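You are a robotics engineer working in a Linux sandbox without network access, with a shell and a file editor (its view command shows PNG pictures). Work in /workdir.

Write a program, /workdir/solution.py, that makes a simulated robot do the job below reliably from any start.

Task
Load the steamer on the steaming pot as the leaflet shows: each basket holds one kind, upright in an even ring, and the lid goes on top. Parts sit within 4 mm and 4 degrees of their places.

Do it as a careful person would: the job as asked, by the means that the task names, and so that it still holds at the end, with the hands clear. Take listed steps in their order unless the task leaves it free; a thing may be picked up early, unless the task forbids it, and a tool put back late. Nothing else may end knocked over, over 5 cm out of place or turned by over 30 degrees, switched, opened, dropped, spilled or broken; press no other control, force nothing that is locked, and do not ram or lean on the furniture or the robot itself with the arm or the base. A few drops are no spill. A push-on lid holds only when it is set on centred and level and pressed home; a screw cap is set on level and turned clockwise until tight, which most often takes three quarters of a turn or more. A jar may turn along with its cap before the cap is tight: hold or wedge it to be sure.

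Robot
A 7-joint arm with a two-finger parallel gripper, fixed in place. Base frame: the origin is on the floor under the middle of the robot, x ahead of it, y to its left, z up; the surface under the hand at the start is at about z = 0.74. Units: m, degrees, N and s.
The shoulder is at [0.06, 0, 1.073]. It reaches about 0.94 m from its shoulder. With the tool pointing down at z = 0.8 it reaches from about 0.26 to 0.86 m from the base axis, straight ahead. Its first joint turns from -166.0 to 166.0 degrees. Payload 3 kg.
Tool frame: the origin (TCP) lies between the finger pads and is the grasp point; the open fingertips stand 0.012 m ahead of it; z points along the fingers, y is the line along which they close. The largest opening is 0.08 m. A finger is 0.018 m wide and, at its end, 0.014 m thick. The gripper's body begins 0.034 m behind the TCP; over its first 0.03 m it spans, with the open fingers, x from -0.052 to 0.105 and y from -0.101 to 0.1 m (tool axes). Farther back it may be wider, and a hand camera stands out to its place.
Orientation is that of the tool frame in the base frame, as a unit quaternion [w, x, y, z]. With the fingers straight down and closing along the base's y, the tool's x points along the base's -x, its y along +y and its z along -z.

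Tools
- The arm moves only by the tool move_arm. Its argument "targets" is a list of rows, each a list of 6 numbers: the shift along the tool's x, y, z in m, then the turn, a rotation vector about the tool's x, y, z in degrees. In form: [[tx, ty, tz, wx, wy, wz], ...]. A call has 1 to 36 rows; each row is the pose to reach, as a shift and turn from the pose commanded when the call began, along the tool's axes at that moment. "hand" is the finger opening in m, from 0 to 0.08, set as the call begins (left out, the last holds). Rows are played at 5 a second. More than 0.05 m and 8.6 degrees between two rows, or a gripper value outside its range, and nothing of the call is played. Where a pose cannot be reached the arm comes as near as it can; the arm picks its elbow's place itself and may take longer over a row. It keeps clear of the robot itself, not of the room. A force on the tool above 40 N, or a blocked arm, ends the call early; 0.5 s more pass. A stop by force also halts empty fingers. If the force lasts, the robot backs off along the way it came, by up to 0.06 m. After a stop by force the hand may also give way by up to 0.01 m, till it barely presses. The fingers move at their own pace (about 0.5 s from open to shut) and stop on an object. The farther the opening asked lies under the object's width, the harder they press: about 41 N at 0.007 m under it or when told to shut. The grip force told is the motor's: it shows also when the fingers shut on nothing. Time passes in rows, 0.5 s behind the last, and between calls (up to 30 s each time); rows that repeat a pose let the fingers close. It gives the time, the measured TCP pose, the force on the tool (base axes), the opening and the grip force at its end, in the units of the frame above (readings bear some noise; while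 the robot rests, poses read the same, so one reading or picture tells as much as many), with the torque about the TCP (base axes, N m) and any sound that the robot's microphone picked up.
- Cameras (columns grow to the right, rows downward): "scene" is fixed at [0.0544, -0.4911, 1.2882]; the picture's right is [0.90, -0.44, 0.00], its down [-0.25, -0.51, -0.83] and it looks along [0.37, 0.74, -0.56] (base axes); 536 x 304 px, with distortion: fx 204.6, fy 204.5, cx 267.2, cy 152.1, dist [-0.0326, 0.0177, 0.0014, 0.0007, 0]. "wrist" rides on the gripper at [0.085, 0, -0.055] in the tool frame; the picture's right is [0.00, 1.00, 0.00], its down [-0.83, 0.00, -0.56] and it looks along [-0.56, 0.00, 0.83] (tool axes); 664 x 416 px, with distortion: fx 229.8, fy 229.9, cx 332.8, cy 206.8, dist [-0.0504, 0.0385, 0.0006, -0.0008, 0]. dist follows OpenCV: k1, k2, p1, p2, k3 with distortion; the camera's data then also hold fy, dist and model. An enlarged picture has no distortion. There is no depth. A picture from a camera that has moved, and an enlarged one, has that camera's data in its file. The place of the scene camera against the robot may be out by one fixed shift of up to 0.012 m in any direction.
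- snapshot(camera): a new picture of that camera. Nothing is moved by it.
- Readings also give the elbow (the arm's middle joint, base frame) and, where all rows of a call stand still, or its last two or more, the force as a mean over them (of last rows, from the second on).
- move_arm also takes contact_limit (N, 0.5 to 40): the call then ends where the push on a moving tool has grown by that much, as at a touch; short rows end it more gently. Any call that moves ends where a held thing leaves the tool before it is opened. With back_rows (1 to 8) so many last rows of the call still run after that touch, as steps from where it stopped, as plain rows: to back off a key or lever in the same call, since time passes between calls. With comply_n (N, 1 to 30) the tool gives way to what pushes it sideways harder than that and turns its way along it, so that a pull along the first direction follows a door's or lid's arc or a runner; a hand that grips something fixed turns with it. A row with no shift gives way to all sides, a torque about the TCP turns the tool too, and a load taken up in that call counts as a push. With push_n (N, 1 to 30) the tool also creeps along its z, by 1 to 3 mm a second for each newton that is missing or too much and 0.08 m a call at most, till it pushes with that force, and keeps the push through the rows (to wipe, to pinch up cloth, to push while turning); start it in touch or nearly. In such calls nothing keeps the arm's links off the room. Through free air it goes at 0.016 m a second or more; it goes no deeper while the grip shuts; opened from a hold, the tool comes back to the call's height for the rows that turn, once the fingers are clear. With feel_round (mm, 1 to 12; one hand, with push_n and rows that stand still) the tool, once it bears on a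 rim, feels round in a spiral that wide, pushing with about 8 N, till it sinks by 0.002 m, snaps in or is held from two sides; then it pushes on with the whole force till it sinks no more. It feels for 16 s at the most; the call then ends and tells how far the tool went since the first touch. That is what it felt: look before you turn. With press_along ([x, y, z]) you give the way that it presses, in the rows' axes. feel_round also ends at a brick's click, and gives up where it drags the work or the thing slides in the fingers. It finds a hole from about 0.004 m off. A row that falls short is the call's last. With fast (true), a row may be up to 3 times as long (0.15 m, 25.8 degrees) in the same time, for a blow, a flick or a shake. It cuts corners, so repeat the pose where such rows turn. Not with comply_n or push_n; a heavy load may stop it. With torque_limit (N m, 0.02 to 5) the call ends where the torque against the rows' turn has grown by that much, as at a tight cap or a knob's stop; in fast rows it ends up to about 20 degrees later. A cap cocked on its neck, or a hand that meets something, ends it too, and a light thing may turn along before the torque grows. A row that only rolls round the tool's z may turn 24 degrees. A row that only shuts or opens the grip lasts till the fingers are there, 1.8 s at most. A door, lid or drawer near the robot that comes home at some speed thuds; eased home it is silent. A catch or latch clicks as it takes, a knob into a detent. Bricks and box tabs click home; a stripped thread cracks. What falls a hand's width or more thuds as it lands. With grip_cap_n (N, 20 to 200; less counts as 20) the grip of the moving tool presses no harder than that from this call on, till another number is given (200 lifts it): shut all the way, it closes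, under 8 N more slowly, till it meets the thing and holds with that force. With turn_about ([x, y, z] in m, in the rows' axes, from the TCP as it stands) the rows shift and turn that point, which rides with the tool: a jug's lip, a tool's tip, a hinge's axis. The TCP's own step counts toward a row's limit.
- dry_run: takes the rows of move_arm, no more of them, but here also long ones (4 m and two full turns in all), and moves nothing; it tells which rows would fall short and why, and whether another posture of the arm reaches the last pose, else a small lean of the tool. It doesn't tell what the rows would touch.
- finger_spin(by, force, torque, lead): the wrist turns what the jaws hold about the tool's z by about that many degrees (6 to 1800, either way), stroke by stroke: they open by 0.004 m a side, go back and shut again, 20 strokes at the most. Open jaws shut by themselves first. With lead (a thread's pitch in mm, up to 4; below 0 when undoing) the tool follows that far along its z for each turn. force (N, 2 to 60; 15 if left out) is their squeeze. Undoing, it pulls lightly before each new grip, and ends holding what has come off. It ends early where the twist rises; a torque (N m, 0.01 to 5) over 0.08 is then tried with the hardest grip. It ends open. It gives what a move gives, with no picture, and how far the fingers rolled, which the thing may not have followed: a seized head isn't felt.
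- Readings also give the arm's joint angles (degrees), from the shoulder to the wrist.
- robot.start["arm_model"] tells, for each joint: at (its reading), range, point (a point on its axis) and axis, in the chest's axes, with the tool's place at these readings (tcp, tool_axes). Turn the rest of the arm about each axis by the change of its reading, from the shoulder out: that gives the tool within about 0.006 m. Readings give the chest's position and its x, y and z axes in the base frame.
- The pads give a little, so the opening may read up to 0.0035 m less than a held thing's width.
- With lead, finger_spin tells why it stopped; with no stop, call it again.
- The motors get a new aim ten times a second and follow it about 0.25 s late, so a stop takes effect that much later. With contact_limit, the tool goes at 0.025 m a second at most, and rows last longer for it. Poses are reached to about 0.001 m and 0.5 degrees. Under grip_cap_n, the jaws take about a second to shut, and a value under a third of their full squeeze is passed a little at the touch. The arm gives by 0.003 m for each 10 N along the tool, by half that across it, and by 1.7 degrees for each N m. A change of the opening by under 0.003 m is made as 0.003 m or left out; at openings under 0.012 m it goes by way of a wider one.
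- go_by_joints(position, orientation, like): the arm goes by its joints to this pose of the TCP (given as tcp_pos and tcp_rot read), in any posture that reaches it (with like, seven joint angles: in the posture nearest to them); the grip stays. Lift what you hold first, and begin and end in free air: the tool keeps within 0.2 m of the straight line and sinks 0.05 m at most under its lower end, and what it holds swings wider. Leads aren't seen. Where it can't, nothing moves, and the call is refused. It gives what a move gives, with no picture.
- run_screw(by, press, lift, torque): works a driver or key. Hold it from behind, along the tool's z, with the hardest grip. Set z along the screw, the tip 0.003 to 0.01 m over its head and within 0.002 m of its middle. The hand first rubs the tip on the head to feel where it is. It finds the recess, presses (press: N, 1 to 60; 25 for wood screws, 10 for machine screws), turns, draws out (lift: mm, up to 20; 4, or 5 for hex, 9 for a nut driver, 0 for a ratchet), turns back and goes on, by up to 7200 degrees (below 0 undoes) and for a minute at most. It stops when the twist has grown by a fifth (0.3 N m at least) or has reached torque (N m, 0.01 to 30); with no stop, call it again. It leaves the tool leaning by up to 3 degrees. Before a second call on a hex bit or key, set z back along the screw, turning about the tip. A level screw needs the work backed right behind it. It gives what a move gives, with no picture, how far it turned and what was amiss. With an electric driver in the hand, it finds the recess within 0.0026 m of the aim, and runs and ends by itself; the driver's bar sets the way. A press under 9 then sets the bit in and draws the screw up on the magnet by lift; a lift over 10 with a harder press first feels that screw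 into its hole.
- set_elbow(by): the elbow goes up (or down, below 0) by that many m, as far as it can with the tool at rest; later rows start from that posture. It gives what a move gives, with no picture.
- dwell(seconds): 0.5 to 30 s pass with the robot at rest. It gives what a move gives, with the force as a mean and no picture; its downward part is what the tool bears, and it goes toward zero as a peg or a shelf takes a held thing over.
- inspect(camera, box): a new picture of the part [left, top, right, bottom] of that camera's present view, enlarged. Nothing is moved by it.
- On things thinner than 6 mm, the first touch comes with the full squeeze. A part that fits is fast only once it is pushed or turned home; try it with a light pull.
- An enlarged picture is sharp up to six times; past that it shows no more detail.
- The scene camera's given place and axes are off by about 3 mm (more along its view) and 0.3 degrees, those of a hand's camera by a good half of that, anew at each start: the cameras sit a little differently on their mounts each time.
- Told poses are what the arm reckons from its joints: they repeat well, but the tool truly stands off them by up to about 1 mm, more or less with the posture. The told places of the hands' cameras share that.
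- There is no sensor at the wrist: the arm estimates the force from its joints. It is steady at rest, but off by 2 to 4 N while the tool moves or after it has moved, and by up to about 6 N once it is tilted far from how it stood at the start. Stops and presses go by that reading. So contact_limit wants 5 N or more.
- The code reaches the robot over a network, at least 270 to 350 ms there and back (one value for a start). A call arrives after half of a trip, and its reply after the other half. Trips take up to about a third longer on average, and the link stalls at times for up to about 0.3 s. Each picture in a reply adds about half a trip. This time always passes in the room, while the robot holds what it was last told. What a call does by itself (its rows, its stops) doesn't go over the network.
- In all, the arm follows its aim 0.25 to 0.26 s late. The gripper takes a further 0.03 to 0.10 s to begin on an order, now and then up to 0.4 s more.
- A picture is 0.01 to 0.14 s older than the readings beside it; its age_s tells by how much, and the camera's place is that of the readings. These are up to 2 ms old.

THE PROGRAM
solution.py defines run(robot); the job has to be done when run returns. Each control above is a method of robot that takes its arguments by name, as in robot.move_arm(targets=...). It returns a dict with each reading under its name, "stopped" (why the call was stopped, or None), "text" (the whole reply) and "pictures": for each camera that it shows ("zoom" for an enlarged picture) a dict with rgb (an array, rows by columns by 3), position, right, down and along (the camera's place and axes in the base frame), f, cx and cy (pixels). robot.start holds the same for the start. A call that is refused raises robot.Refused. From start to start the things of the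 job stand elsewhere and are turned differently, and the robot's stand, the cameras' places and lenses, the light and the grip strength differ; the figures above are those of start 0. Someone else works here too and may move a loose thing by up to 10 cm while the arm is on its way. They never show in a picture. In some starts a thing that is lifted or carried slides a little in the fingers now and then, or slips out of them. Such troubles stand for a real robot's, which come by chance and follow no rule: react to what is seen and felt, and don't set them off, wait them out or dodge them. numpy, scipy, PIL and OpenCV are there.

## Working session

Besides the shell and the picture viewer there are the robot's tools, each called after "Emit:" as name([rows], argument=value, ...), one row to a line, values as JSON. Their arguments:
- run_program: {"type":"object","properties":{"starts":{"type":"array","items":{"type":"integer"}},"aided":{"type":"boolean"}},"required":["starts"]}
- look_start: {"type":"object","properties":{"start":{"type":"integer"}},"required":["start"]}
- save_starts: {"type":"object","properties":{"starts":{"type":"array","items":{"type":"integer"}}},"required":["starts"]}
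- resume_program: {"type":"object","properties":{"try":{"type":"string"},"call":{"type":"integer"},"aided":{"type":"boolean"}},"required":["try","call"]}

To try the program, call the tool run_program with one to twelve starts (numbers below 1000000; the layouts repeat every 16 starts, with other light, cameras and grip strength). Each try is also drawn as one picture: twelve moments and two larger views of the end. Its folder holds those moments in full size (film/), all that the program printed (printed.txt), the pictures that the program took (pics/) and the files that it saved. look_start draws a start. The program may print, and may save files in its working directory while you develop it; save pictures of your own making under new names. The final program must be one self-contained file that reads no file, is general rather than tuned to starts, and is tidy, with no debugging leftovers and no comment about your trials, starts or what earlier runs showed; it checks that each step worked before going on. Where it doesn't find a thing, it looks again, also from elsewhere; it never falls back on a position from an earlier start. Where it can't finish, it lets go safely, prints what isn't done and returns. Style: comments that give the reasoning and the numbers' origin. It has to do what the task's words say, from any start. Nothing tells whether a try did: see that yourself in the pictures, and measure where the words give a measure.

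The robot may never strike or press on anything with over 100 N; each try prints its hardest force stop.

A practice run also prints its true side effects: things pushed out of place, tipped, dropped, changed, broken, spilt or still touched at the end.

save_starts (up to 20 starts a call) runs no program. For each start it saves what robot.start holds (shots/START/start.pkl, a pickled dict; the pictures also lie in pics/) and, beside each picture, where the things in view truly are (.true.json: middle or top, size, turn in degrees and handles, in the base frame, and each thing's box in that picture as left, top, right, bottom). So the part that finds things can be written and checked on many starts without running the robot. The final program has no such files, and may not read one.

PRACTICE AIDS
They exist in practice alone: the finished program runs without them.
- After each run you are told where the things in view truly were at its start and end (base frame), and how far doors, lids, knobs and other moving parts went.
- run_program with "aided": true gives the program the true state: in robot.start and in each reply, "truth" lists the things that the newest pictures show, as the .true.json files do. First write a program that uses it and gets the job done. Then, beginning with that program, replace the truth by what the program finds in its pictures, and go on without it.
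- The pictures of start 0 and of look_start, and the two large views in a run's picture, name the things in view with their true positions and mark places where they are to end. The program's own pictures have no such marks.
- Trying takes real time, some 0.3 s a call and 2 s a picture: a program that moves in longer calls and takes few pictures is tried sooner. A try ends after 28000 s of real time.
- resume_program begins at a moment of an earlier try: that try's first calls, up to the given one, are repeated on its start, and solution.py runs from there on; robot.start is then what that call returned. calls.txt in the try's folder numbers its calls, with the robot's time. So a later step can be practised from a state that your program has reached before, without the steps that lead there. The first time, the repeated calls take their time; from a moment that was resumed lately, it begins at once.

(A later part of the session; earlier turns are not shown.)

```bash
cd /workdir && wc -l src/*.py && cat src/p1_head.py src/p2_arm.py
```

```text
  334 src/p1_head.py
  188 src/p2_arm.py
  363 src/p3_see.py
  315 src/p4_scene.py
  642 src/p5_job.py
 1842 total
"""Load the bamboo steamer on the steaming pot as its leaflet shows.

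The leaflet's steps: a basket on the pot, 4 white buns, a basket, 4 green dumplings, a basket,
5 yellow dumplings, the lid.

All parts are solids of revolution, so one method measures them all: edges in the wrist camera's
pictures are planes that touch the part, and the part's pose is fitted to these planes.  Each part
is measured before it is gripped, again in the hand just above its place, and again once it is
let go; what does not sit right is taken up and set again.

Lengths are in m and angles in degrees.  A tool pose is [x, y, z, yaw, pitch, roll]: all angles
zero is fingers down with the camera on the -x side, and a positive pitch raises the camera.
"""
import contextlib
import copy
import itertools
from dataclasses import dataclass, replace
from functools import lru_cache, partial

import cv2
import numpy as np
from scipy.optimize import linear_sum_assignment
from scipy.spatial import cKDTree
from scipy.spatial.transform import Rotation
from scipy.stats import qmc

MM = 0.001
UP = np.array([0.0, 0.0, 1.0])


class Setback(Exception):
    """A step did not work out; the job looks again and goes on from what it then sees."""


# ---------------------------------------------------------------------------------------------
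# The parts
# ---------------------------------------------------------------------------------------------

@dataclass(frozen=True)
class Colour:
    """A material's (log red/green, log blue/green), which runs along a line as the light varies."""
    start: tuple
    end: tuple
    spread: float
    darkest: float = 0.0    # least log brightness; it tells neutral things from black ones

    def likeness(self, seen):
        """From 0 to 1, for samples of (log brightness, log red/green, log blue/green)."""
        line = np.subtract(self.end, self.start)
        off = seen[..., 1:] - self.start
        off = off - np.clip(off @ line / (line @ line), 0, 1)[..., None] * line
        like = 1 / (1 + ((off ** 2).sum(axis=-1) / self.spread ** 2) ** 2)
        return np.nan_to_num(like * np.clip((seen[..., 0] - self.darkest) / 0.3, 0, 1))


# Colours as the wrist camera shows them once its cast is taken out against the blue table top.
TABLE_HUE = (-0.19, 0.18)
TABLE = Colour((-0.15, 0.14), (-0.28, 0.27), 0.06)
SLATE = Colour((-0.02, 0.04), (-0.07, 0.09), 0.05)
STEEL = Colour((-0.02, 0.05), (0.05, 0.0), 0.08, darkest=4.0)
DOUGH = Colour((-0.02, 0.02), (0.08, -0.12), 0.08, darkest=3.3)
BAMBOO = Colour((0.14, -0.26), (0.36, -0.60), 0.10)
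FILLING = Colour((0.14, -0.52), (0.32, -0.33), 0.10)


@dataclass(frozen=True, eq=False)
class Kind:
    """Shape and colour of a part, which is a solid of revolution about its axis."""
    name: str
    colour: Colour
    radius: float
    height: float
    solid: np.ndarray       # rings (inner and outer radius, bottom, top) that the hand must avoid
    outline: tuple = ()     # a dumpling's convex pieces, as (radius, height) nodes
    rims: tuple = ()        # circles (radius, height, +1 for an outer edge or -1 for an inner one)
    waist: float = 0.0      # height of a dumpling's widest part
    grip: float = 0.0       # opening that holds a dumpling with about 2 N; other parts get it all
    tipping: float = 0.0    # tilt from which a dumpling still rights itself, by its outline


def mm(*rows):
    return np.array(rows, float) * MM


# Sizes are measured on enlarged pictures of the parts.  Soft food keeps a dent from 7 N on; the
# grips press with a third of that, which is still several times a dumpling's weight.
BUN = (mm((15.6, 0), (19.4, 3.2), (21, 8.3), (20.1, 15.4), (17.2, 20.5), (11.6, 25.7), (5.7, 28.6)),
       mm((5.6, 29), (4, 32)))
WHITE = Kind("white bun", DOUGH, 21 * MM, 32 * MM, mm((0, 21, 0, 21), (0, 13, 0, 32)),
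             outline=BUN, waist=11 * MM, grip=37 * MM, tipping=72)
GREEN = Kind("green dumpling", Colour((-0.29, -0.55), (-0.24, -0.90), 0.15), 19 * MM, 29 * MM,
             WHITE.solid * 19 / 21, outline=tuple(piece * 19 / 21 for piece in BUN),
             waist=10.5 * MM, grip=34 * MM, tipping=72)
YELLOW = Kind("yellow dumpling", Colour((0.15, -0.70), (0.26, -1.35), 0.10), 15.5 * MM, 31 * MM,
              mm((0, 15.5, 0, 31)),
              outline=(mm((12.3, 0), (15.1, 4), (15.6, 12.5), (15.1, 17.7), (13.8, 23)),
                       mm((14, 22.8), (15.6, 27.9), (0, 31))),
              waist=12 * MM, grip=28 * MM, tipping=32)
POT = Kind("pot", STEEL, 82 * MM, 60 * MM, mm((0, 76, 0, 60), (0, 82, 54, 60)),
           rims=((81.6 * MM, 59.5 * MM, 1),))
BASKET = Kind("basket", BAMBOO, 79 * MM, 56 * MM, mm((73, 79, 0, 56), (0, 79, 0, 12)),
              rims=((72.8 * MM, 56 * MM, -1), (79 * MM, 56 * MM, 1)))
LID = Kind("lid", BAMBOO, 81 * MM, 58 * MM, mm((0, 81, 0, 26), (0, 55, 0, 34), (0, 14, 0, 58)),
           rims=((80 * MM, 22 * MM, 1),))
DUMPLINGS = (WHITE, GREEN, YELLOW)

FOOT_DEPTH = 8 * MM         # the foot ring of a basket or the lid sinks this far into its seat
BASKET_FLOOR = 12 * MM      # top of the slats over the basket's foot
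BASKET_INNER = 73 * MM
SLAT_PITCH = 14 * MM
HANDLE_HEIGHT = 42 * MM
HANDLE_HALF_LENGTH = 22 * MM
SLATE_THICKNESS = 10 * MM
TABLE_HEIGHT = 0.74         # as told; the pot's rim gives the exact figure
UPRIGHT = 12.0              # a dumpling on level ground either stands or leans far more than this

# From the leaflet's drawings, scaled by the basket's width: the slats run along the pot's handle
# bars, and piece i of n stands 41 mm from the middle, (i + 1/2) / n of a turn from the slats.
LAYERS = ((WHITE, 4), (GREEN, 4), (YELLOW, 5))
RING_RADIUS = 41 * MM


@dataclass(eq=False)
class Thing:
    """A part and where it is: the middle of its underside, its axis and its slats' direction."""
    kind: Kind
    foot: np.ndarray
    axis: np.ndarray
    turn: float = 0.0
    score: float = 1.0      # how plainly it showed in the survey

    def at(self, height):
        return self.foot + height * self.axis

    @property
    def middle(self):
        return self.at(0.45 * self.kind.height)

    @property
    def tilt(self):
        return angle_between(self.axis, UP)

    def extent(self, direction):
        """How far a dumpling reaches from its foot along a unit direction."""
        return support(np.vstack(self.kind.outline), direction @ self.axis)

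    @property
    def lowest(self):
        return self.foot[2] - self.extent(-UP)

    def circle(self, radius, height, count):
        """Points of a circle about the axis, and the outward direction at each."""
        first, second = across(self.axis)
        outward = heading(np.arange(count) * 360 / count)[:, :2] @ [first, second]
        return self.at(height) + radius * outward, outward

    def nudged(self, change):
        """The same part, shifted by three numbers and tipped about its middle by two more."""
        first, second = across(self.axis)
        axis = unit(self.axis + change[3] * first + change[4] * second)
        return replace(self, axis=axis, foot=self.middle + change[:3] - 0.45 * self.kind.height * axis)

    def distance(self, points):
        """How far points lie from the part; below zero inside it."""
        height = (points - self.foot) @ self.axis
        radius = np.linalg.norm(points - self.foot - height[..., None] * self.axis, axis=-1)
        return np.min([beyond(np.maximum(radius - outer, inner - radius if inner else -1),
                              np.maximum(height - top, bottom - height))
                       for inner, outer, bottom, top in self.kind.solid], axis=0)

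    def hull(self, margin=0.0):
        """Points round the part's outside."""
        return np.vstack([self.circle(outer + margin, height, 24)[0]
                          for _, outer, bottom, top in self.kind.solid
                          for height in (bottom, top + margin)])

    def convex_pieces(self):
        """Hulls that fill the part; a basket counts as 36 lengths of wall."""
        if self.kind is not BASKET:
            return [self.hull()]
        corners = np.array([self.circle(radius, height, 36)[0] for height in (0, BASKET.height)
                            for radius in (BASKET_INNER, BASKET.radius)])
        return [corners[:, [i - 1, i]].reshape(-1, 3) for i in range(36)]

    def moved(self, shift=0.0, rotation=np.eye(3)):
        """The same part after the rigid motion p -> rotation p + shift."""
        return replace(self, foot=rotation @ self.foot + shift, axis=rotation @ self.axis)


# ---------------------------------------------------------------------------------------------
# Geometry
# ---------------------------------------------------------------------------------------------

DOWN = np.diag([-1.0, 1.0, -1.0])
SHOULDER = np.array([0.06, 0.0, 1.073])


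def unit(v):
    return v / np.linalg.norm(v, axis=-1, keepdims=True)


def heading(degrees):
    """Level unit vector(s) at that angle from the base's x."""
    a = np.radians(degrees)
    return np.stack([np.cos(a), np.sin(a), np.zeros_like(a)], axis=-1)


def bearing(v):
    return np.degrees(np.arctan2(v[1], v[0]))


def azimuth(point):
    return bearing(point[:3] - SHOULDER)


def wrap(degrees, period=360.0):
    return (degrees + period / 2) % period - period / 2


def apart(a, b):
    """Level distance between two points."""
    return float(np.hypot(a[0] - b[0], a[1] - b[1]))


def angle_between(a, b):
    return float(np.degrees(np.arccos(np.clip(a @ b, -1.0, 1.0))))


def across(axis):
    """Two unit vectors at right angles to the axis and to each other."""
    first = unit(np.cross(axis, np.eye(3)[np.argmin(np.abs(axis))]))
    return first, np.cross(axis, first)


def beyond(*excesses):
    """Distance from a box, given how far a point lies past it along each of its axes."""
    return (np.sqrt(sum(np.maximum(excess, 0) ** 2 for excess in excesses))
            + np.minimum(np.max(excesses, axis=0), 0))


def support(outline, cosine):
    """Reach of a convex solid of revolution along directions with that cosine to its axis."""
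    cosine = np.asarray(cosine)[..., None]
    sine = np.sqrt(np.maximum(1.0 - cosine ** 2, 0.0))
    return (outline[:, 0] * sine + outline[:, 1] * cosine).max(axis=-1)


def axes_of(pose):
    """Tool axes (as columns) of one pose or of an array of poses."""
    return Rotation.from_euler("ZYX", np.asarray(pose)[..., 3:], degrees=True).as_matrix() @ DOWN


def make_pose(position, yaw, pitch=0.0, roll=0.0):
    return np.array([*position, yaw, pitch, roll], float)


def pose_from(position, axes, near_yaw):
    yaw, pitch, roll = Rotation.from_matrix(axes @ DOWN).as_euler("ZYX", degrees=True)
    return make_pose(position, near_yaw + wrap(yaw - near_yaw), pitch, roll)


def shifted(pose, shift):
    return pose + np.r_[shift, 0.0, 0.0, 0.0]


def backed(pose, distance):
    return shifted(pose, -distance * axes_of(pose)[:, 2])


def into_tool(thing, pose):
    axes = axes_of(pose)
    return replace(thing.moved(-axes.T @ pose[:3], axes.T), turn=thing.turn - pose[3])


def out_of_tool(thing, pose):
    return replace(thing.moved(pose[:3], axes_of(pose)), turn=thing.turn + pose[3])


def leeway(x, y, z, axes=np.eye(3)):
    """Three spans, given in mm, as vectors along these axes."""
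    return mm(x, y, z)[:, None] * axes.T


def spread_points(count, dimensions):
    """Evenly scattered points in the cube from -1 to 1, the first of them its middle."""
    points = 2 * qmc.Halton(dimensions, scramble=False).random(count) - 1
    points[0] = 0.0
    return points


def search(score, centre, spans, count=600, rounds=4):
    """The best of ever narrower scatters about a centre; score takes all trials at once."""
    centre, spans = np.array(centre, float), np.array(spans, float)
    scatter = spread_points(count, len(centre))
    for _ in range(rounds):
        trials = centre + spans * scatter
        centre = trials[np.argmax(score(trials))]
        spans = spans * min(0.5, 3 * count ** (-1 / len(centre)))
    return centre


def least_squares(residuals, start, scale, rounds=12):
    """Gauss-Newton with Cauchy weights, so that stray edges count for little.

    residuals(x) gives the measured misfits (softened beyond scale) and the prior ones (not
    softened, in units of their spread).  Gives the best x and its cost.
    """
    def both(x):
        measured, prior = residuals(x)
        return np.r_[measured / scale, prior], len(measured)

    def cost(r, n):
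        return np.log1p(r[:n] ** 2).sum() + (r[n:] ** 2).sum()

    x = np.array(start, float)
    r, n = both(x)
    for _ in range(rounds):
        weight = np.r_[1 / (1 + r[:n] ** 2), np.ones(len(r) - n)]
        slope = np.stack([(both(x + 1e-5 * e)[0] - r) / 1e-5 for e in np.eye(len(x))], axis=1)
        normal = slope.T @ (weight[:, None] * slope)
        step = -np.linalg.solve(normal + 1e-4 * np.diag(np.diag(normal)) + 1e-6 * np.eye(len(x)),
                                slope.T @ (weight * r))
        for share in (1.5, 1.0, 0.4, 0.1):
            trial = both(x + share * step)[0]
            if cost(trial, n) < cost(r, n):
                break
        gain = cost(r, n) - cost(trial, n)
        if gain > 0:
            x, r = x + share * step, trial
        if gain < 0.01:
            break
    return x, cost(r, n)


# ---------------------------------------------------------------------------------------------
# The arm
# ---------------------------------------------------------------------------------------------

# Joint 7 lets the tool's yaw run from 111 degrees under the arm's azimuth to 217 over it; the
# elbow's swing uses up to 20 of these.
YAW_RANGE = (-92.0, 198.0)
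# The wrist's middle lies 0.207 m behind the TCP and 0.088 m toward the elbow.  Its distance from
# the shoulder runs from 0.20 m (arm folded) to 0.719 m (arm stretched).
WRIST_BACK, WRIST_SIDE = 0.207, 0.088
WRIST_REACH = (0.215, 0.712)
# The forearm bulges to one side of the wrist.  Balls of 55 mm radius fill it: each lies so far
# along joint 6's axis, and so far toward the elbow.
FOREARM = mm((0, 0), (45, 0), (85, 0), (80, 55), (75, 110), (50, 165), (0, 220), (0, 280))
FOREARM_RADIUS = 55 * MM


def yaws_at(position, yaw, period=360.0):
    """The values of that yaw, give or take whole periods, that joint 7 allows at a position."""
    first = azimuth(position) + YAW_RANGE[0]
    return np.arange(first + (yaw - first) % period, azimuth(position) + YAW_RANGE[1], period)


def block(x, y, z, spacing):
    """Points over the faces of a box with these ranges, all in mm."""
    sides = [np.linspace(low, high, int(np.ceil((high - low) / spacing)) + 1) for low, high in (x, y, z)]
    points = np.stack(np.meshgrid(*sides), axis=-1).reshape(-1, 3)
    return points[((points == points.min(axis=0)) | (points == points.max(axis=0))).any(axis=1)] * MM


def hand_pieces(opening):
    """Points over the hand in tool axes, from the task's figures and from pictures of it."""
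    tip = block((-9.5, 9.5), (0, 14), (-5, 12), 7)
    root = block((-10.5, 10.5), (0, 14), (-35, -5), 7)
    root[:, 1] += np.interp(root[:, 2], mm(-21, -5), mm(12, 0))     # it bends outward
    fingers = [(piece + [0, opening / 2, 0]) * [1, side, 1] for piece in (tip, root) for side in (-1, 1)]
    neck = np.vstack([Thing(POT, np.zeros(3), UP).circle(50 * MM, z, 12)[0]
                      for z in mm(-110, -140, -170, -200, -230, -260)])
    return [*fingers, block((-21, 21), (-103, 103), (-100, -35), 14),
            block((-53, -25), (-25, 25), (-90, -40), 14),
            block((25, 112), (-20, 20), (-85, -42), 14), neck]


@lru_cache(maxsize=64)
def hand_points(opening):
    return np.vstack(hand_pieces(opening))


def subdivide(poses, step, turn):
    """Poses along the straight legs between the given ones, without the first."""
    path = []
    for a, b in zip(poses, poses[1:]):
        change = np.abs(b - a)
        count = max(np.linalg.norm(change[:3]) / step, change[3:].sum() / turn)
        count = int(np.ceil(count - 1e-6))
        path += [a + (b - a) * (i + 1) / count for i in range(count)]
    return path


class Arm:
    """Moves the tool along poses and knows which poses the joints allow."""

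    def __init__(self, robot):
        self.robot = robot
        self.model = {key: np.array(value) for key, value in robot.start["arm_model"].items()}
        self.chest = np.array(robot.start["chest position"])
        self.note(robot.start, 0.0)

    def note(self, reading, near_yaw=None):
        """Keep a reading.  Each move is reckoned from the measured pose, so errors do not add up."""
        w, x, y, z = reading["tcp_rot"]
        self.pose = pose_from(reading["tcp_pos"], Rotation.from_quat([x, y, z, w]).as_matrix(),
                              self.pose[3] if near_yaw is None else near_yaw)
        self.reading, self.opening = reading, reading["finger_gap"]

    @property
    def squeeze(self):
        """The force on what is between the fingers.  Fingers shut on nothing press too, but a
        basket's wall keeps them 5 mm apart."""
        return self.reading["grip_force"] if self.opening > 2.5 * MM else 0.0

    def follow(self, poses, step=0.035, **options):
        """Go through the poses, by that step in each row.  Gives why a call stopped, or None."""
        path = subdivide([self.pose, *poses], step, 7.0) or [self.pose]
        alarms = 0
        while path:
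            # 22 rows of 7 degrees keep each row's rotation vector short of the wrap at 180.
            rows, start = np.array(path[:22]), self.pose
            axes = axes_of(start)
            turns = Rotation.from_matrix(axes.T @ axes_of(rows)).as_rotvec(degrees=True)
            targets = np.c_[(rows[:, :3] - start[:3]) @ axes, turns]
            self.note(self.robot.move_arm(targets=targets.tolist(), **options))
            # Poses are reached to 1 mm and 0.5 degrees, and a long way adds up to 1 per cent.
            errors = np.linalg.norm((rows - self.pose) / [MM, MM, MM, 0.5, 0.5, 0.5], axis=1)
            stopped = self.reading["stopped"]
            if stopped and "left the tool" in stopped and self.opening > 2.5 * MM and alarms < 5:
                # A soft thing that gives in the grip raises this alarm too; the caller checks.
                alarms += 1
                path = subdivide([self.pose, *path[errors.argmin():]], step, 7.0) or [self.pose]
            elif stopped or errors[-1] > 4 + 10 * np.linalg.norm(targets[-1, :3]) + len(rows) / 10:
                return stopped or "it fell short"
            else:
                path = path[len(rows):]
        return None

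    def swing(self, pose):
        """Go to a pose in free air by the joints, which also brings the elbow back up."""
        x, y, z, w = Rotation.from_matrix(axes_of(pose)).as_quat()
        self.note(self.robot.go_by_joints(position=pose[:3].tolist(), orientation=[w, x, y, z],
                                          like=self.joints_for(pose).tolist()), pose[3])
        if self.reading["stopped"]:
            raise Setback(f"the arm stopped: {self.reading['stopped']}")

    def hand(self, opening):
        """Set the opening.  The jaws can pass their aim for a moment: by 7 mm at full strength,
        which dents a dumpling, but by only 3 mm under the lowest cap.  So the cap is lifted only
        to shut them on a basket or the lid."""
        self.note(self.robot.move_arm(targets=[[0.0] * 6], hand=float(min(opening, 0.08)),
                                      grip_cap_n=20 if opening > 0 else 200))

    def settle(self):
        self.note(self.robot.dwell(seconds=0.5))

    def raise_elbow(self):
        """Turns about the base leave the elbow swung out; bring it back up before work."""
        if abs(self.reading["joint angles"][2]) > 22:
            self.note(self.robot.set_elbow(by=0.1))

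    def forward(self, joints):
        """TCP, tool axes, and each joint's point and axis, at these joint angles."""
        model = self.model
        turns = Rotation.from_rotvec(model["axis"] * (joints - model["at"])[:, None],
                                     degrees=True).as_matrix()
        rotation, shift = np.eye(3), self.chest
        points, axes = [], []
        for turn, point, axis in zip(turns, model["point"], model["axis"]):
            points.append(rotation @ point + shift)
            axes.append(rotation @ axis)
            rotation = rotation @ turn
            shift = points[-1] - rotation @ point
        return (rotation @ model["tcp"] + shift, rotation @ model["tool_axes"].T,
                np.array(points), np.array(axes))

    def joints_for(self, pose):
        """Joint angles with the elbow up that bring the tool to that pose, or as near as can be."""
        goal = axes_of(pose)
        facing = azimuth(pose[:3] - WRIST_BACK * goal[:, 2])
        joints = np.array([facing, 15.0, 0.0, 120.0, 0.0, 45.0, facing - pose[3]])
        mobility = np.array([1.0, 1.0, 0.15, 1.0, 1.0, 1.0, 1.0])     # the elbow swings last
        for _ in range(25):
            tcp, axes, points, joint_axes = self.forward(joints)
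            error = np.r_[pose[:3] - tcp, 0.3 * Rotation.from_matrix(goal @ axes.T).as_rotvec()]
            if np.abs(error).max() < 0.5 * MM:
                break
            slope = np.vstack([np.cross(joint_axes, tcp - points).T, 0.3 * joint_axes.T]) * mobility
            step = mobility * (slope.T @ np.linalg.solve(slope @ slope.T + 2e-4 * np.eye(6), error))
            joints = joints + np.degrees(step) * min(1.0, 0.5 / np.abs(step).max())
        return joints

    def posture(self, pose):
        """The middles of balls that fill the forearm at that pose, or None if it is out of reach."""
        if np.linalg.norm(backed(pose, WRIST_BACK)[:3] - SHOULDER) > WRIST_REACH[1] + WRIST_SIDE:
            return None
        joints, limits = self.joints_for(pose), self.model["range"]
        tcp, tool, points, axes = self.forward(joints)
        free = np.minimum(joints - limits[:, 0], limits[:, 1] - joints)
        if not (np.linalg.norm(tcp - pose[:3]) < 1 * MM
                and WRIST_REACH[0] < np.linalg.norm(points[5] - SHOULDER) < WRIST_REACH[1]
                and free[3] > 1.5 and np.delete(free, 3).min() > 8 and abs(joints[4]) < 110):
            return None
        balls = points[5] + FOREARM @ [axes[5], unit(points[3] - points[5])]
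        # The arm picks its elbow's place itself, which turns the wrist about the tool a little.
        swings = Rotation.from_rotvec(np.outer([-20, 0, 20], tool[:, 2]), degrees=True).as_matrix()
        return tcp + ((balls - tcp) @ swings).reshape(-1, 3)


def within_reach(pose):
    """The pose, shifted toward or away from the base just enough for an easy reach."""
    outward = heading(azimuth(pose))
    finger = axes_of(pose)[:, 2]
    wrist = pose[:3] - WRIST_BACK * finger - WRIST_SIDE * unit(outward - (outward @ finger) * finger)
    rise, out = wrist[2] - SHOULDER[2], (wrist - SHOULDER) @ outward
    # However high the wrist is, it stays 0.22 m out, so that the hand clears the upper arm.
    nearest = max(np.sqrt(max((WRIST_REACH[0] + 0.03) ** 2 - rise ** 2, 0.0)), 0.22)
    farthest = np.sqrt(max((WRIST_REACH[1] - 0.015) ** 2 - rise ** 2, 0.0))
    return shifted(pose, outward * (np.clip(out, nearest, farthest) - out))
```

```bash
cd /workdir && cat src/p3_see.py
```

```text
# ---------------------------------------------------------------------------------------------
# Measuring parts in pictures
# ---------------------------------------------------------------------------------------------

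def log_colours(rgb):
    """(log brightness, log red/green, log blue/green); adding 8 keeps the grain of black quiet."""
    smooth = cv2.GaussianBlur(np.asarray(rgb, np.float32), (0, 0), 0.7) + 8
    logs = np.log(smooth)
    return np.dstack([np.log(smooth.mean(axis=2)), logs[..., 0] - logs[..., 1],
                      logs[..., 2] - logs[..., 1]])


def look_up(image, pixels):
    """Interpolated values at (column, row) places of any array shape; NaN outside the image."""
    flat = np.clip(pixels.reshape(-1, 2), -9, 9999).astype(np.float32)
    grid = np.pad(flat, ((0, -len(flat) % 1024), (0, 0))).reshape(-1, 1024, 2)
    values = cv2.remap(image, grid, None, cv2.INTER_LINEAR, borderValue=(np.nan,) * 3)
    return values.reshape(-1, *image.shape[2:])[:len(flat)].reshape(*pixels.shape[:-1],
                                                                    *image.shape[2:])


class Picture:
    """A picture of the wrist camera, with the place from which it was taken."""

    def __init__(self, data, pose):
        self.pose = pose
        self.colours = log_colours(data["rgb"])
        self.told_origin = np.array(data["position"], float)
        left, _, right = np.linalg.svd([data["right"], data["down"], data["along"]])
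        self.told_axes = left @ right
        self.origin, self.axes = self.told_origin, self.told_axes
        self.focal = np.array([data["f"], data.get("fy", data["f"])])
        self.centre = np.array([data["cx"], data["cy"]])
        self.lens = data.get("dist", np.zeros(5))

    def remount(self, mount):
        """Allow for the camera sitting off its told place: a shift and a turn in tool axes."""
        tool = axes_of(self.pose)
        self.origin = self.told_origin + tool @ mount[:3]
        self.axes = self.told_axes @ Rotation.from_rotvec(tool @ mount[3:]).as_matrix().T

    def project(self, points):
        local = (points - self.origin) @ self.axes.T
        flat = np.clip(local[..., :2] / np.maximum(local[..., 2:], 1e-4), -3, 3)
        k1, k2, p1, p2, k3 = self.lens
        x, y = flat[..., 0], flat[..., 1]
        r2 = np.minimum(x * x + y * y, 3.5)         # a little more than in the picture's corners
        gain = 1 + r2 * (k1 + r2 * (k2 + r2 * k3))
        bent = np.stack([x * gain + 2 * p1 * x * y + p2 * (r2 + 2 * x * x),
                         y * gain + 2 * p2 * x * y + p1 * (r2 + 2 * y * y)], axis=-1)
        return self.centre + self.focal * bent

    def sample(self, points):
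        return look_up(self.colours, self.project(points))

    def covered_by(self, hulls):
        """The pixels that convex bodies cover; each is given by points round it."""
        mask = np.zeros(self.colours.shape[:2], np.uint8)
        for points in hulls:
            cv2.fillConvexPoly(mask, cv2.convexHull(self.project(points).astype(np.int32)), 1)
        return mask

    def without(self, hulls, margin=0):
        """A copy that leaves out what these bodies cover, and so many pixels round it."""
        hidden = cv2.dilate(self.covered_by(hulls), np.ones((2 * margin + 1,) * 2))
        rest = copy.copy(self)
        rest.colours = np.where(hidden[..., None], np.float32(np.nan), self.colours)
        return rest


def edge_strength(colour, face, beyond):
    """Contrast from a face of that colour to what lies beyond.  Rims and buns face the light, so
    only a fall in brightness counts; but the leaflet is whiter still than a white bun."""
    change = np.nan_to_num(face - beyond)
    change[..., 0] = np.maximum(0.5 * change[..., 0], -0.3 * change[..., 0] * (colour is DOUGH))
    return np.linalg.norm(change, axis=-1) * colour.likeness(face)


def find_edges(picture, colour, starts, directions, length):
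    """Up to three edges along each line that runs out from a face of that colour.

    Gives their places, for the lines that have any; a line's best edge fills its unused slots.
    """
    if not len(starts):
        return np.zeros((0, 3, 3)), np.zeros(0, bool)
    along = np.arange(0, length, 0.25 * MM)
    points = starts[:, None] + along[:, None] * directions[:, None]
    seen = picture.sample(points)
    strength = edge_strength(colour, seen[:, :-5], seen[:, 5:])
    strength = cv2.GaussianBlur(strength, (5, 1), 1.0)
    peaks = np.where(strength == cv2.dilate(strength, np.ones((1, 7))), strength, 0)
    peaks[:, [0, -1]] = 0
    order = np.argsort(-peaks, axis=1)[:, :3]
    heights = np.take_along_axis(peaks, order, axis=1)
    # The grain alone gives strengths of up to 0.03.
    order = np.where(heights > np.maximum(0.04, 0.35 * heights[:, :1]), order, order[:, :1])
    found = heights[:, 0] > 0.04
    places = starts[:, None] + (along[order] + 0.625 * MM)[..., None] * directions[:, None]
    return places[found], found


def nearest(misfits):
    """For each line, the misfit of the edge that suits best."""
    return np.take_along_axis(misfits, np.abs(misfits).argmin(axis=1)[:, None], axis=1)[:, 0]


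class Silhouette:
    """The edges round a dumpling in one picture, on a plane that faces the camera."""
    LINES = 72
    NORMALS = heading(np.arange(0, 360, 3.0))[:, :2].T
    RING = heading(np.arange(0, 360, 10.0))[:, :2]

    def __init__(self, picture, guess):
        self.origin = picture.origin
        self.distance = np.linalg.norm(guess.middle - self.origin)
        self.sight = unit(guess.middle - self.origin)
        self.plane = np.array(across(self.sight))
        outward = heading(np.arange(self.LINES) * 360 / self.LINES)[:, :2] @ self.plane
        radius = guess.kind.radius
        outward = outward[np.isfinite(picture.sample(guess.middle + radius * outward)[:, 0])]
        self.lines = max(len(outward), self.LINES // 3)
        places, _ = find_edges(picture, guess.kind.colour, guess.middle + 0.25 * radius * outward,
                               outward, 1.1 * radius + 10 * MM)
        self.reach = self.flatten(places) @ self.NORMALS

    def flatten(self, points):
        rays = points - self.origin
        return rays @ self.plane.T * (self.distance / (rays @ self.sight))[..., None]

    def misfits(self, thing):
        """How far outside the dumpling's outline the edges lie."""
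        ring = self.RING @ across(thing.axis)
        gaps = []
        for piece in thing.kind.outline:
            points = thing.foot + piece[:, 1, None, None] * thing.axis + piece[:, 0, None, None] * ring
            outline = (self.flatten(points.reshape(-1, 3)) @ self.NORMALS).max(axis=0)
            gaps.append((self.reach - outline).max(axis=-1))
        return nearest(np.min(gaps, axis=0))


class Rim:
    """The edges along one circle of the pot, a basket or the lid in one picture."""
    LINES = 120

    def __init__(self, picture, guess, rim, width):
        self.picture, self.rim = picture, rim
        points, outward, normals = self.lines_of(picture, guess, rim, self.LINES)
        shown = np.isfinite(picture.sample(points)[:, 0])
        points, outward, normals = points[shown], outward[shown], normals[shown]
        self.lines = max(len(points), self.LINES // 5)
        places, found = find_edges(picture, guess.kind.colour, points - width * normals, normals,
                                   2 * width)
        self.rays = (places - picture.origin) @ picture.axes.T
        self.shortening = np.abs((outward * normals).sum(axis=1))[found, None]

    @staticmethod
    def lines_of(picture, thing, rim, count):
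        """Points of the circle, and the directions off its face as the camera sees them."""
        radius, height, side = rim
        points, outward = thing.circle(radius, height, count)
        normals = unit(np.cross(np.cross(thing.axis, outward), points - picture.origin))
        return points, outward, side * normals * np.sign((normals * outward).sum(axis=1))[:, None]

    def misfits(self, thing):
        """How far outside the circle the edges lie, square to the line of sight."""
        radius, height, _ = self.rim
        rays = self.rays @ self.picture.axes
        start = self.picture.origin - thing.at(height)
        hits = start - rays * ((start @ thing.axis) / (rays @ thing.axis))[..., None]
        return nearest((np.linalg.norm(hits, axis=-1) - radius) * self.shortening)


def fit(edge_sets, guess, prior, scale):
    """The pose that suits the edges and the prior misfits best, and its cost."""
    def residuals(change):
        thing = guess.nudged(change)
        return np.concatenate([edges.misfits(thing) for edges in edge_sets]), prior(thing)

    change, cost = least_squares(residuals, np.zeros(5), scale)
    return guess.nudged(change), cost


def agreement(edge_sets, thing):
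    """The share of lines with an edge within 1 mm of where the part has it, in the worst view."""
    return min((np.abs(edges.misfits(thing)) < 1 * MM).sum() / edges.lines for edges in edge_sets)


def near(guess, spans, tip):
    """Prior misfits for a pose within about that leeway and that many degrees of a guess."""
    measure = np.linalg.inv(spans)
    return lambda thing: np.r_[(thing.middle - guess.middle) @ measure,
                               (thing.axis - guess.axis) / np.radians(tip)]


def fit_dumpling(pictures, guess, prior):
    """Follow a dumpling from a guess that is out by up to half its radius."""
    thing = guess
    for scale in (3 * MM, 1.2 * MM, 0.5 * MM):
        edge_sets = [Silhouette(picture, thing) for picture in pictures]
        thing, _ = fit(edge_sets, thing, prior, scale)
    return thing, agreement(edge_sets, thing)


def centred(pictures, guess, spans):
    """The guess, shifted within that leeway to where the dumpling's colour ends all round it."""
    kind = guess.kind

    def score(shares):
        middles, total = guess.middle + shares @ spans, 0.0
        for picture in pictures:
            out = kind.radius * Silhouette.RING[::2] @ across(unit(guess.middle - picture.origin))
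            outside = picture.sample(middles[:, None] + 1.4 * out)
            strength = [edge_strength(kind.colour, picture.sample(middles[:, None] + share * out), outside)
                        for share in (0.55, 0.8)]
            total = total + np.minimum(strength, 0.3).mean(axis=(0, 2))
        return total

    return guess.moved(search(score, np.zeros(3), np.ones(3), rounds=2) @ spans)


def wrong_way_up(pictures, thing):
    """The open dumpling's outline is nearly the same both ways up, but its filling shows on top."""
    if thing.kind is not YELLOW:
        return 0.0
    wrong = 0.0
    for picture in pictures:
        facing = unit(picture.origin - thing.middle) @ thing.axis
        height, colour = (28 * MM, FILLING) if facing > 0 else (0.0, YELLOW.colour)
        like = colour.likeness(picture.sample(thing.circle(6 * MM, height, 12)[0])).mean()
        wrong += np.clip(2 * abs(facing), 0, 1) * (1 - like)
    return wrong


def find_dumpling(pictures, guess, ground):
    """A dumpling's pose in two or more pictures, whichever way it lies on ground of that height."""
    def resting_near(start, tip):
        # A bun's outline changes little as it tips, but its middle has to rise to clear the ground.
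        prior = near(start, leeway(10, 10, 10), tip)
        return lambda thing: np.r_[prior(thing), max(ground - thing.lowest - 1 * MM, 0) / (0.3 * MM)]

    standing = Thing(guess.kind, guess.middle - 0.45 * guess.kind.height * UP, UP)
    standing = centred(pictures, standing, leeway(18, 18, 8))
    standing, _ = fit_dumpling(pictures, standing, resting_near(standing, 0.3))
    edge_sets = [Silhouette(picture, standing) for picture in pictures]

    def cost(thing, scale):
        misfits = np.concatenate([edges.misfits(thing) for edges in edge_sets])
        return (np.log1p((misfits / scale) ** 2).sum() / max(len(misfits), 1)
                + 0.5 * wrong_way_up(pictures, thing))

    heights, turns = spread_points(200, 2).T
    axes = heading(180 * turns) * np.sqrt(1 - heights ** 2)[:, None] + heights[:, None] * UP
    trials = [Thing(guess.kind, standing.middle - 0.45 * guess.kind.height * axis, axis)
              for axis in axes]
    starts = []
    for trial in sorted(trials, key=lambda thing: cost(thing, 1.5 * MM)):
        if len(starts) < 5 and all(angle_between(trial.axis, s.axis) > 35 for s in starts):
            starts.append(trial)
    fits = [fit(edge_sets, start, resting_near(start, 60), 0.7 * MM)[0] for start in starts]
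    best = min(fits, key=lambda thing: cost(thing, 0.5 * MM))
    if best.tilt < UPRIGHT or cost(standing, 0.5 * MM) < cost(best, 0.5 * MM) + 0.05:
        return standing, agreement(edge_sets, standing)
    return fit_dumpling(pictures, best, resting_near(best, 60))


def find_round(pictures, guess, spans, tip):
    """The pose of the pot, a basket or the lid, within that leeway and that tip of a guess."""
    kind = guess.kind
    lines = [(picture, *Rim.lines_of(picture, guess, rim, 40))
             for picture in pictures for rim in kind.rims]
    tips = np.array(across(guess.axis))

    def score(changes):
        # The same small motions as in nudged, for all trials at once.
        turns = np.cross(guess.axis, changes[:, 3:] @ tips)[:, None]
        total = 0.0
        for picture, points, _, normals in lines:
            moved = points + changes[:, None, :3] @ spans + np.cross(turns, points - guess.middle)
            strength = edge_strength(kind.colour, picture.sample(moved - 1.5 * MM * normals),
                                     picture.sample(moved + 1.5 * MM * normals))
            total = total + np.minimum(strength, 0.25).mean(axis=1)
        return total

    change = search(score, np.zeros(5), [1, 1, 1, *np.radians([tip, tip])], 2500)
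    thing = guess.nudged(np.r_[change[:3] @ spans, change[3:]])
    for width, scale in ((4 * MM, 1 * MM), (2.5 * MM, 0.4 * MM)):
        edge_sets = [Rim(picture, thing, rim, width) for picture in pictures for rim in kind.rims]
        thing, _ = fit(edge_sets, thing, near(guess, spans / 4, tip / 4), scale)
    return thing, agreement(edge_sets, thing)


def slat_direction(pictures, basket):
    """The bearing of a basket's slats (either way along them), and how plainly they show."""
    grid = np.mgrid[-56:57, -56:57].reshape(2, -1).T * MM
    grid = grid[np.linalg.norm(grid, axis=1) < 56 * MM]
    level = unit(np.eye(3)[:2] - basket.axis[:2, None] * basket.axis)
    points = basket.at(BASKET_FLOOR) + grid @ level
    views = []
    for picture in pictures:
        rays = picture.origin - points
        at_rim = points + rays * ((BASKET.height - BASKET_FLOOR) / (rays @ basket.axis))[:, None]
        brightness = picture.sample(points)[:, 0]
        seen = np.isfinite(brightness) & (
            np.linalg.norm(at_rim - basket.at(BASKET.height), axis=1) < BASKET_INNER - 3 * MM)
        if seen.any():
            views.append((grid[seen], brightness[seen] - brightness[seen].mean()))

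    def stripes(turns):
        waves = 2j * np.pi / SLAT_PITCH * heading(turns[:, 0] + 90)[:, :2].T
        return sum((np.abs(shade @ np.exp(where @ waves)) + np.abs(shade @ np.exp(2 * where @ waves)))
                   / len(grid) for where, shade in views) + 0 * turns[:, 0]

    turn = search(stripes, [0.0], [90.0], count=64, rounds=3)
    return turn[0], stripes(turn[None])[0] / len(pictures)


def handle_direction(pictures, pot):
    """The bearing of the pot's handle bars: each is a U whose legs stand out square to it."""
    legs = [(side * HANDLE_HALF_LENGTH, out) for side in (-1, 1) for out in mm(88, 91, 94, 97)]
    legs = np.array(legs + [(-x, -y) for x, y in legs])

    def on_steel(turns):
        along, out = heading(turns), heading(turns + 90)
        points = pot.at(HANDLE_HEIGHT) + legs[:, :1] * along + legs[:, 1:] * out
        total = 0.0
        for picture in pictures:
            for side in (-1, 1):        # the bars are 6.5 mm thick
                strength = edge_strength(STEEL, picture.sample(points + side * 2.2 * MM * along),
                                         picture.sample(points + side * 4.4 * MM * along))
                total = total + np.minimum(strength, 0.3).mean(axis=1)
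        return total

    return search(on_steel, [0.0], [90.0], count=512, rounds=2)[0]


def calibrate(pictures, pot):
    """The camera's error on its mount and the pot's place, from views of its rim from all sides.

    The mount is out by about 1.7 mm and 0.17 degrees, and the table is within about 2 mm of its
    told height.  The edges of one picture share the arm's own error, so the priors weigh more
    than these spreads alone would make them.
    """
    mount = np.zeros(6)
    for picture in pictures:
        picture.remount(mount)
    edge_sets = [Rim(picture, find_round([picture], pot, leeway(15, 15, 4), 0.2)[0], POT.rims[0], 3 * MM)
                 for picture in pictures]

    def residuals(x):
        for picture in pictures:
            picture.remount(x[3:])
        thing = pot.moved(x[:3])
        prior = np.r_[(thing.foot[2] - TABLE_HEIGHT) / (2 * MM), x[3:6] / (1.7 * MM),
                      x[6:] / np.radians(0.17)]
        return np.concatenate([edges.misfits(thing) for edges in edge_sets]), 3 * prior

    x = np.zeros(9)
    for scale in (3 * MM, 0.6 * MM):
        x, _ = least_squares(residuals, x, scale, rounds=25)
    residuals(x)
    return x[3:], pot.moved(x[:3]), agreement(edge_sets, pot.moved(x[:3]))
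```

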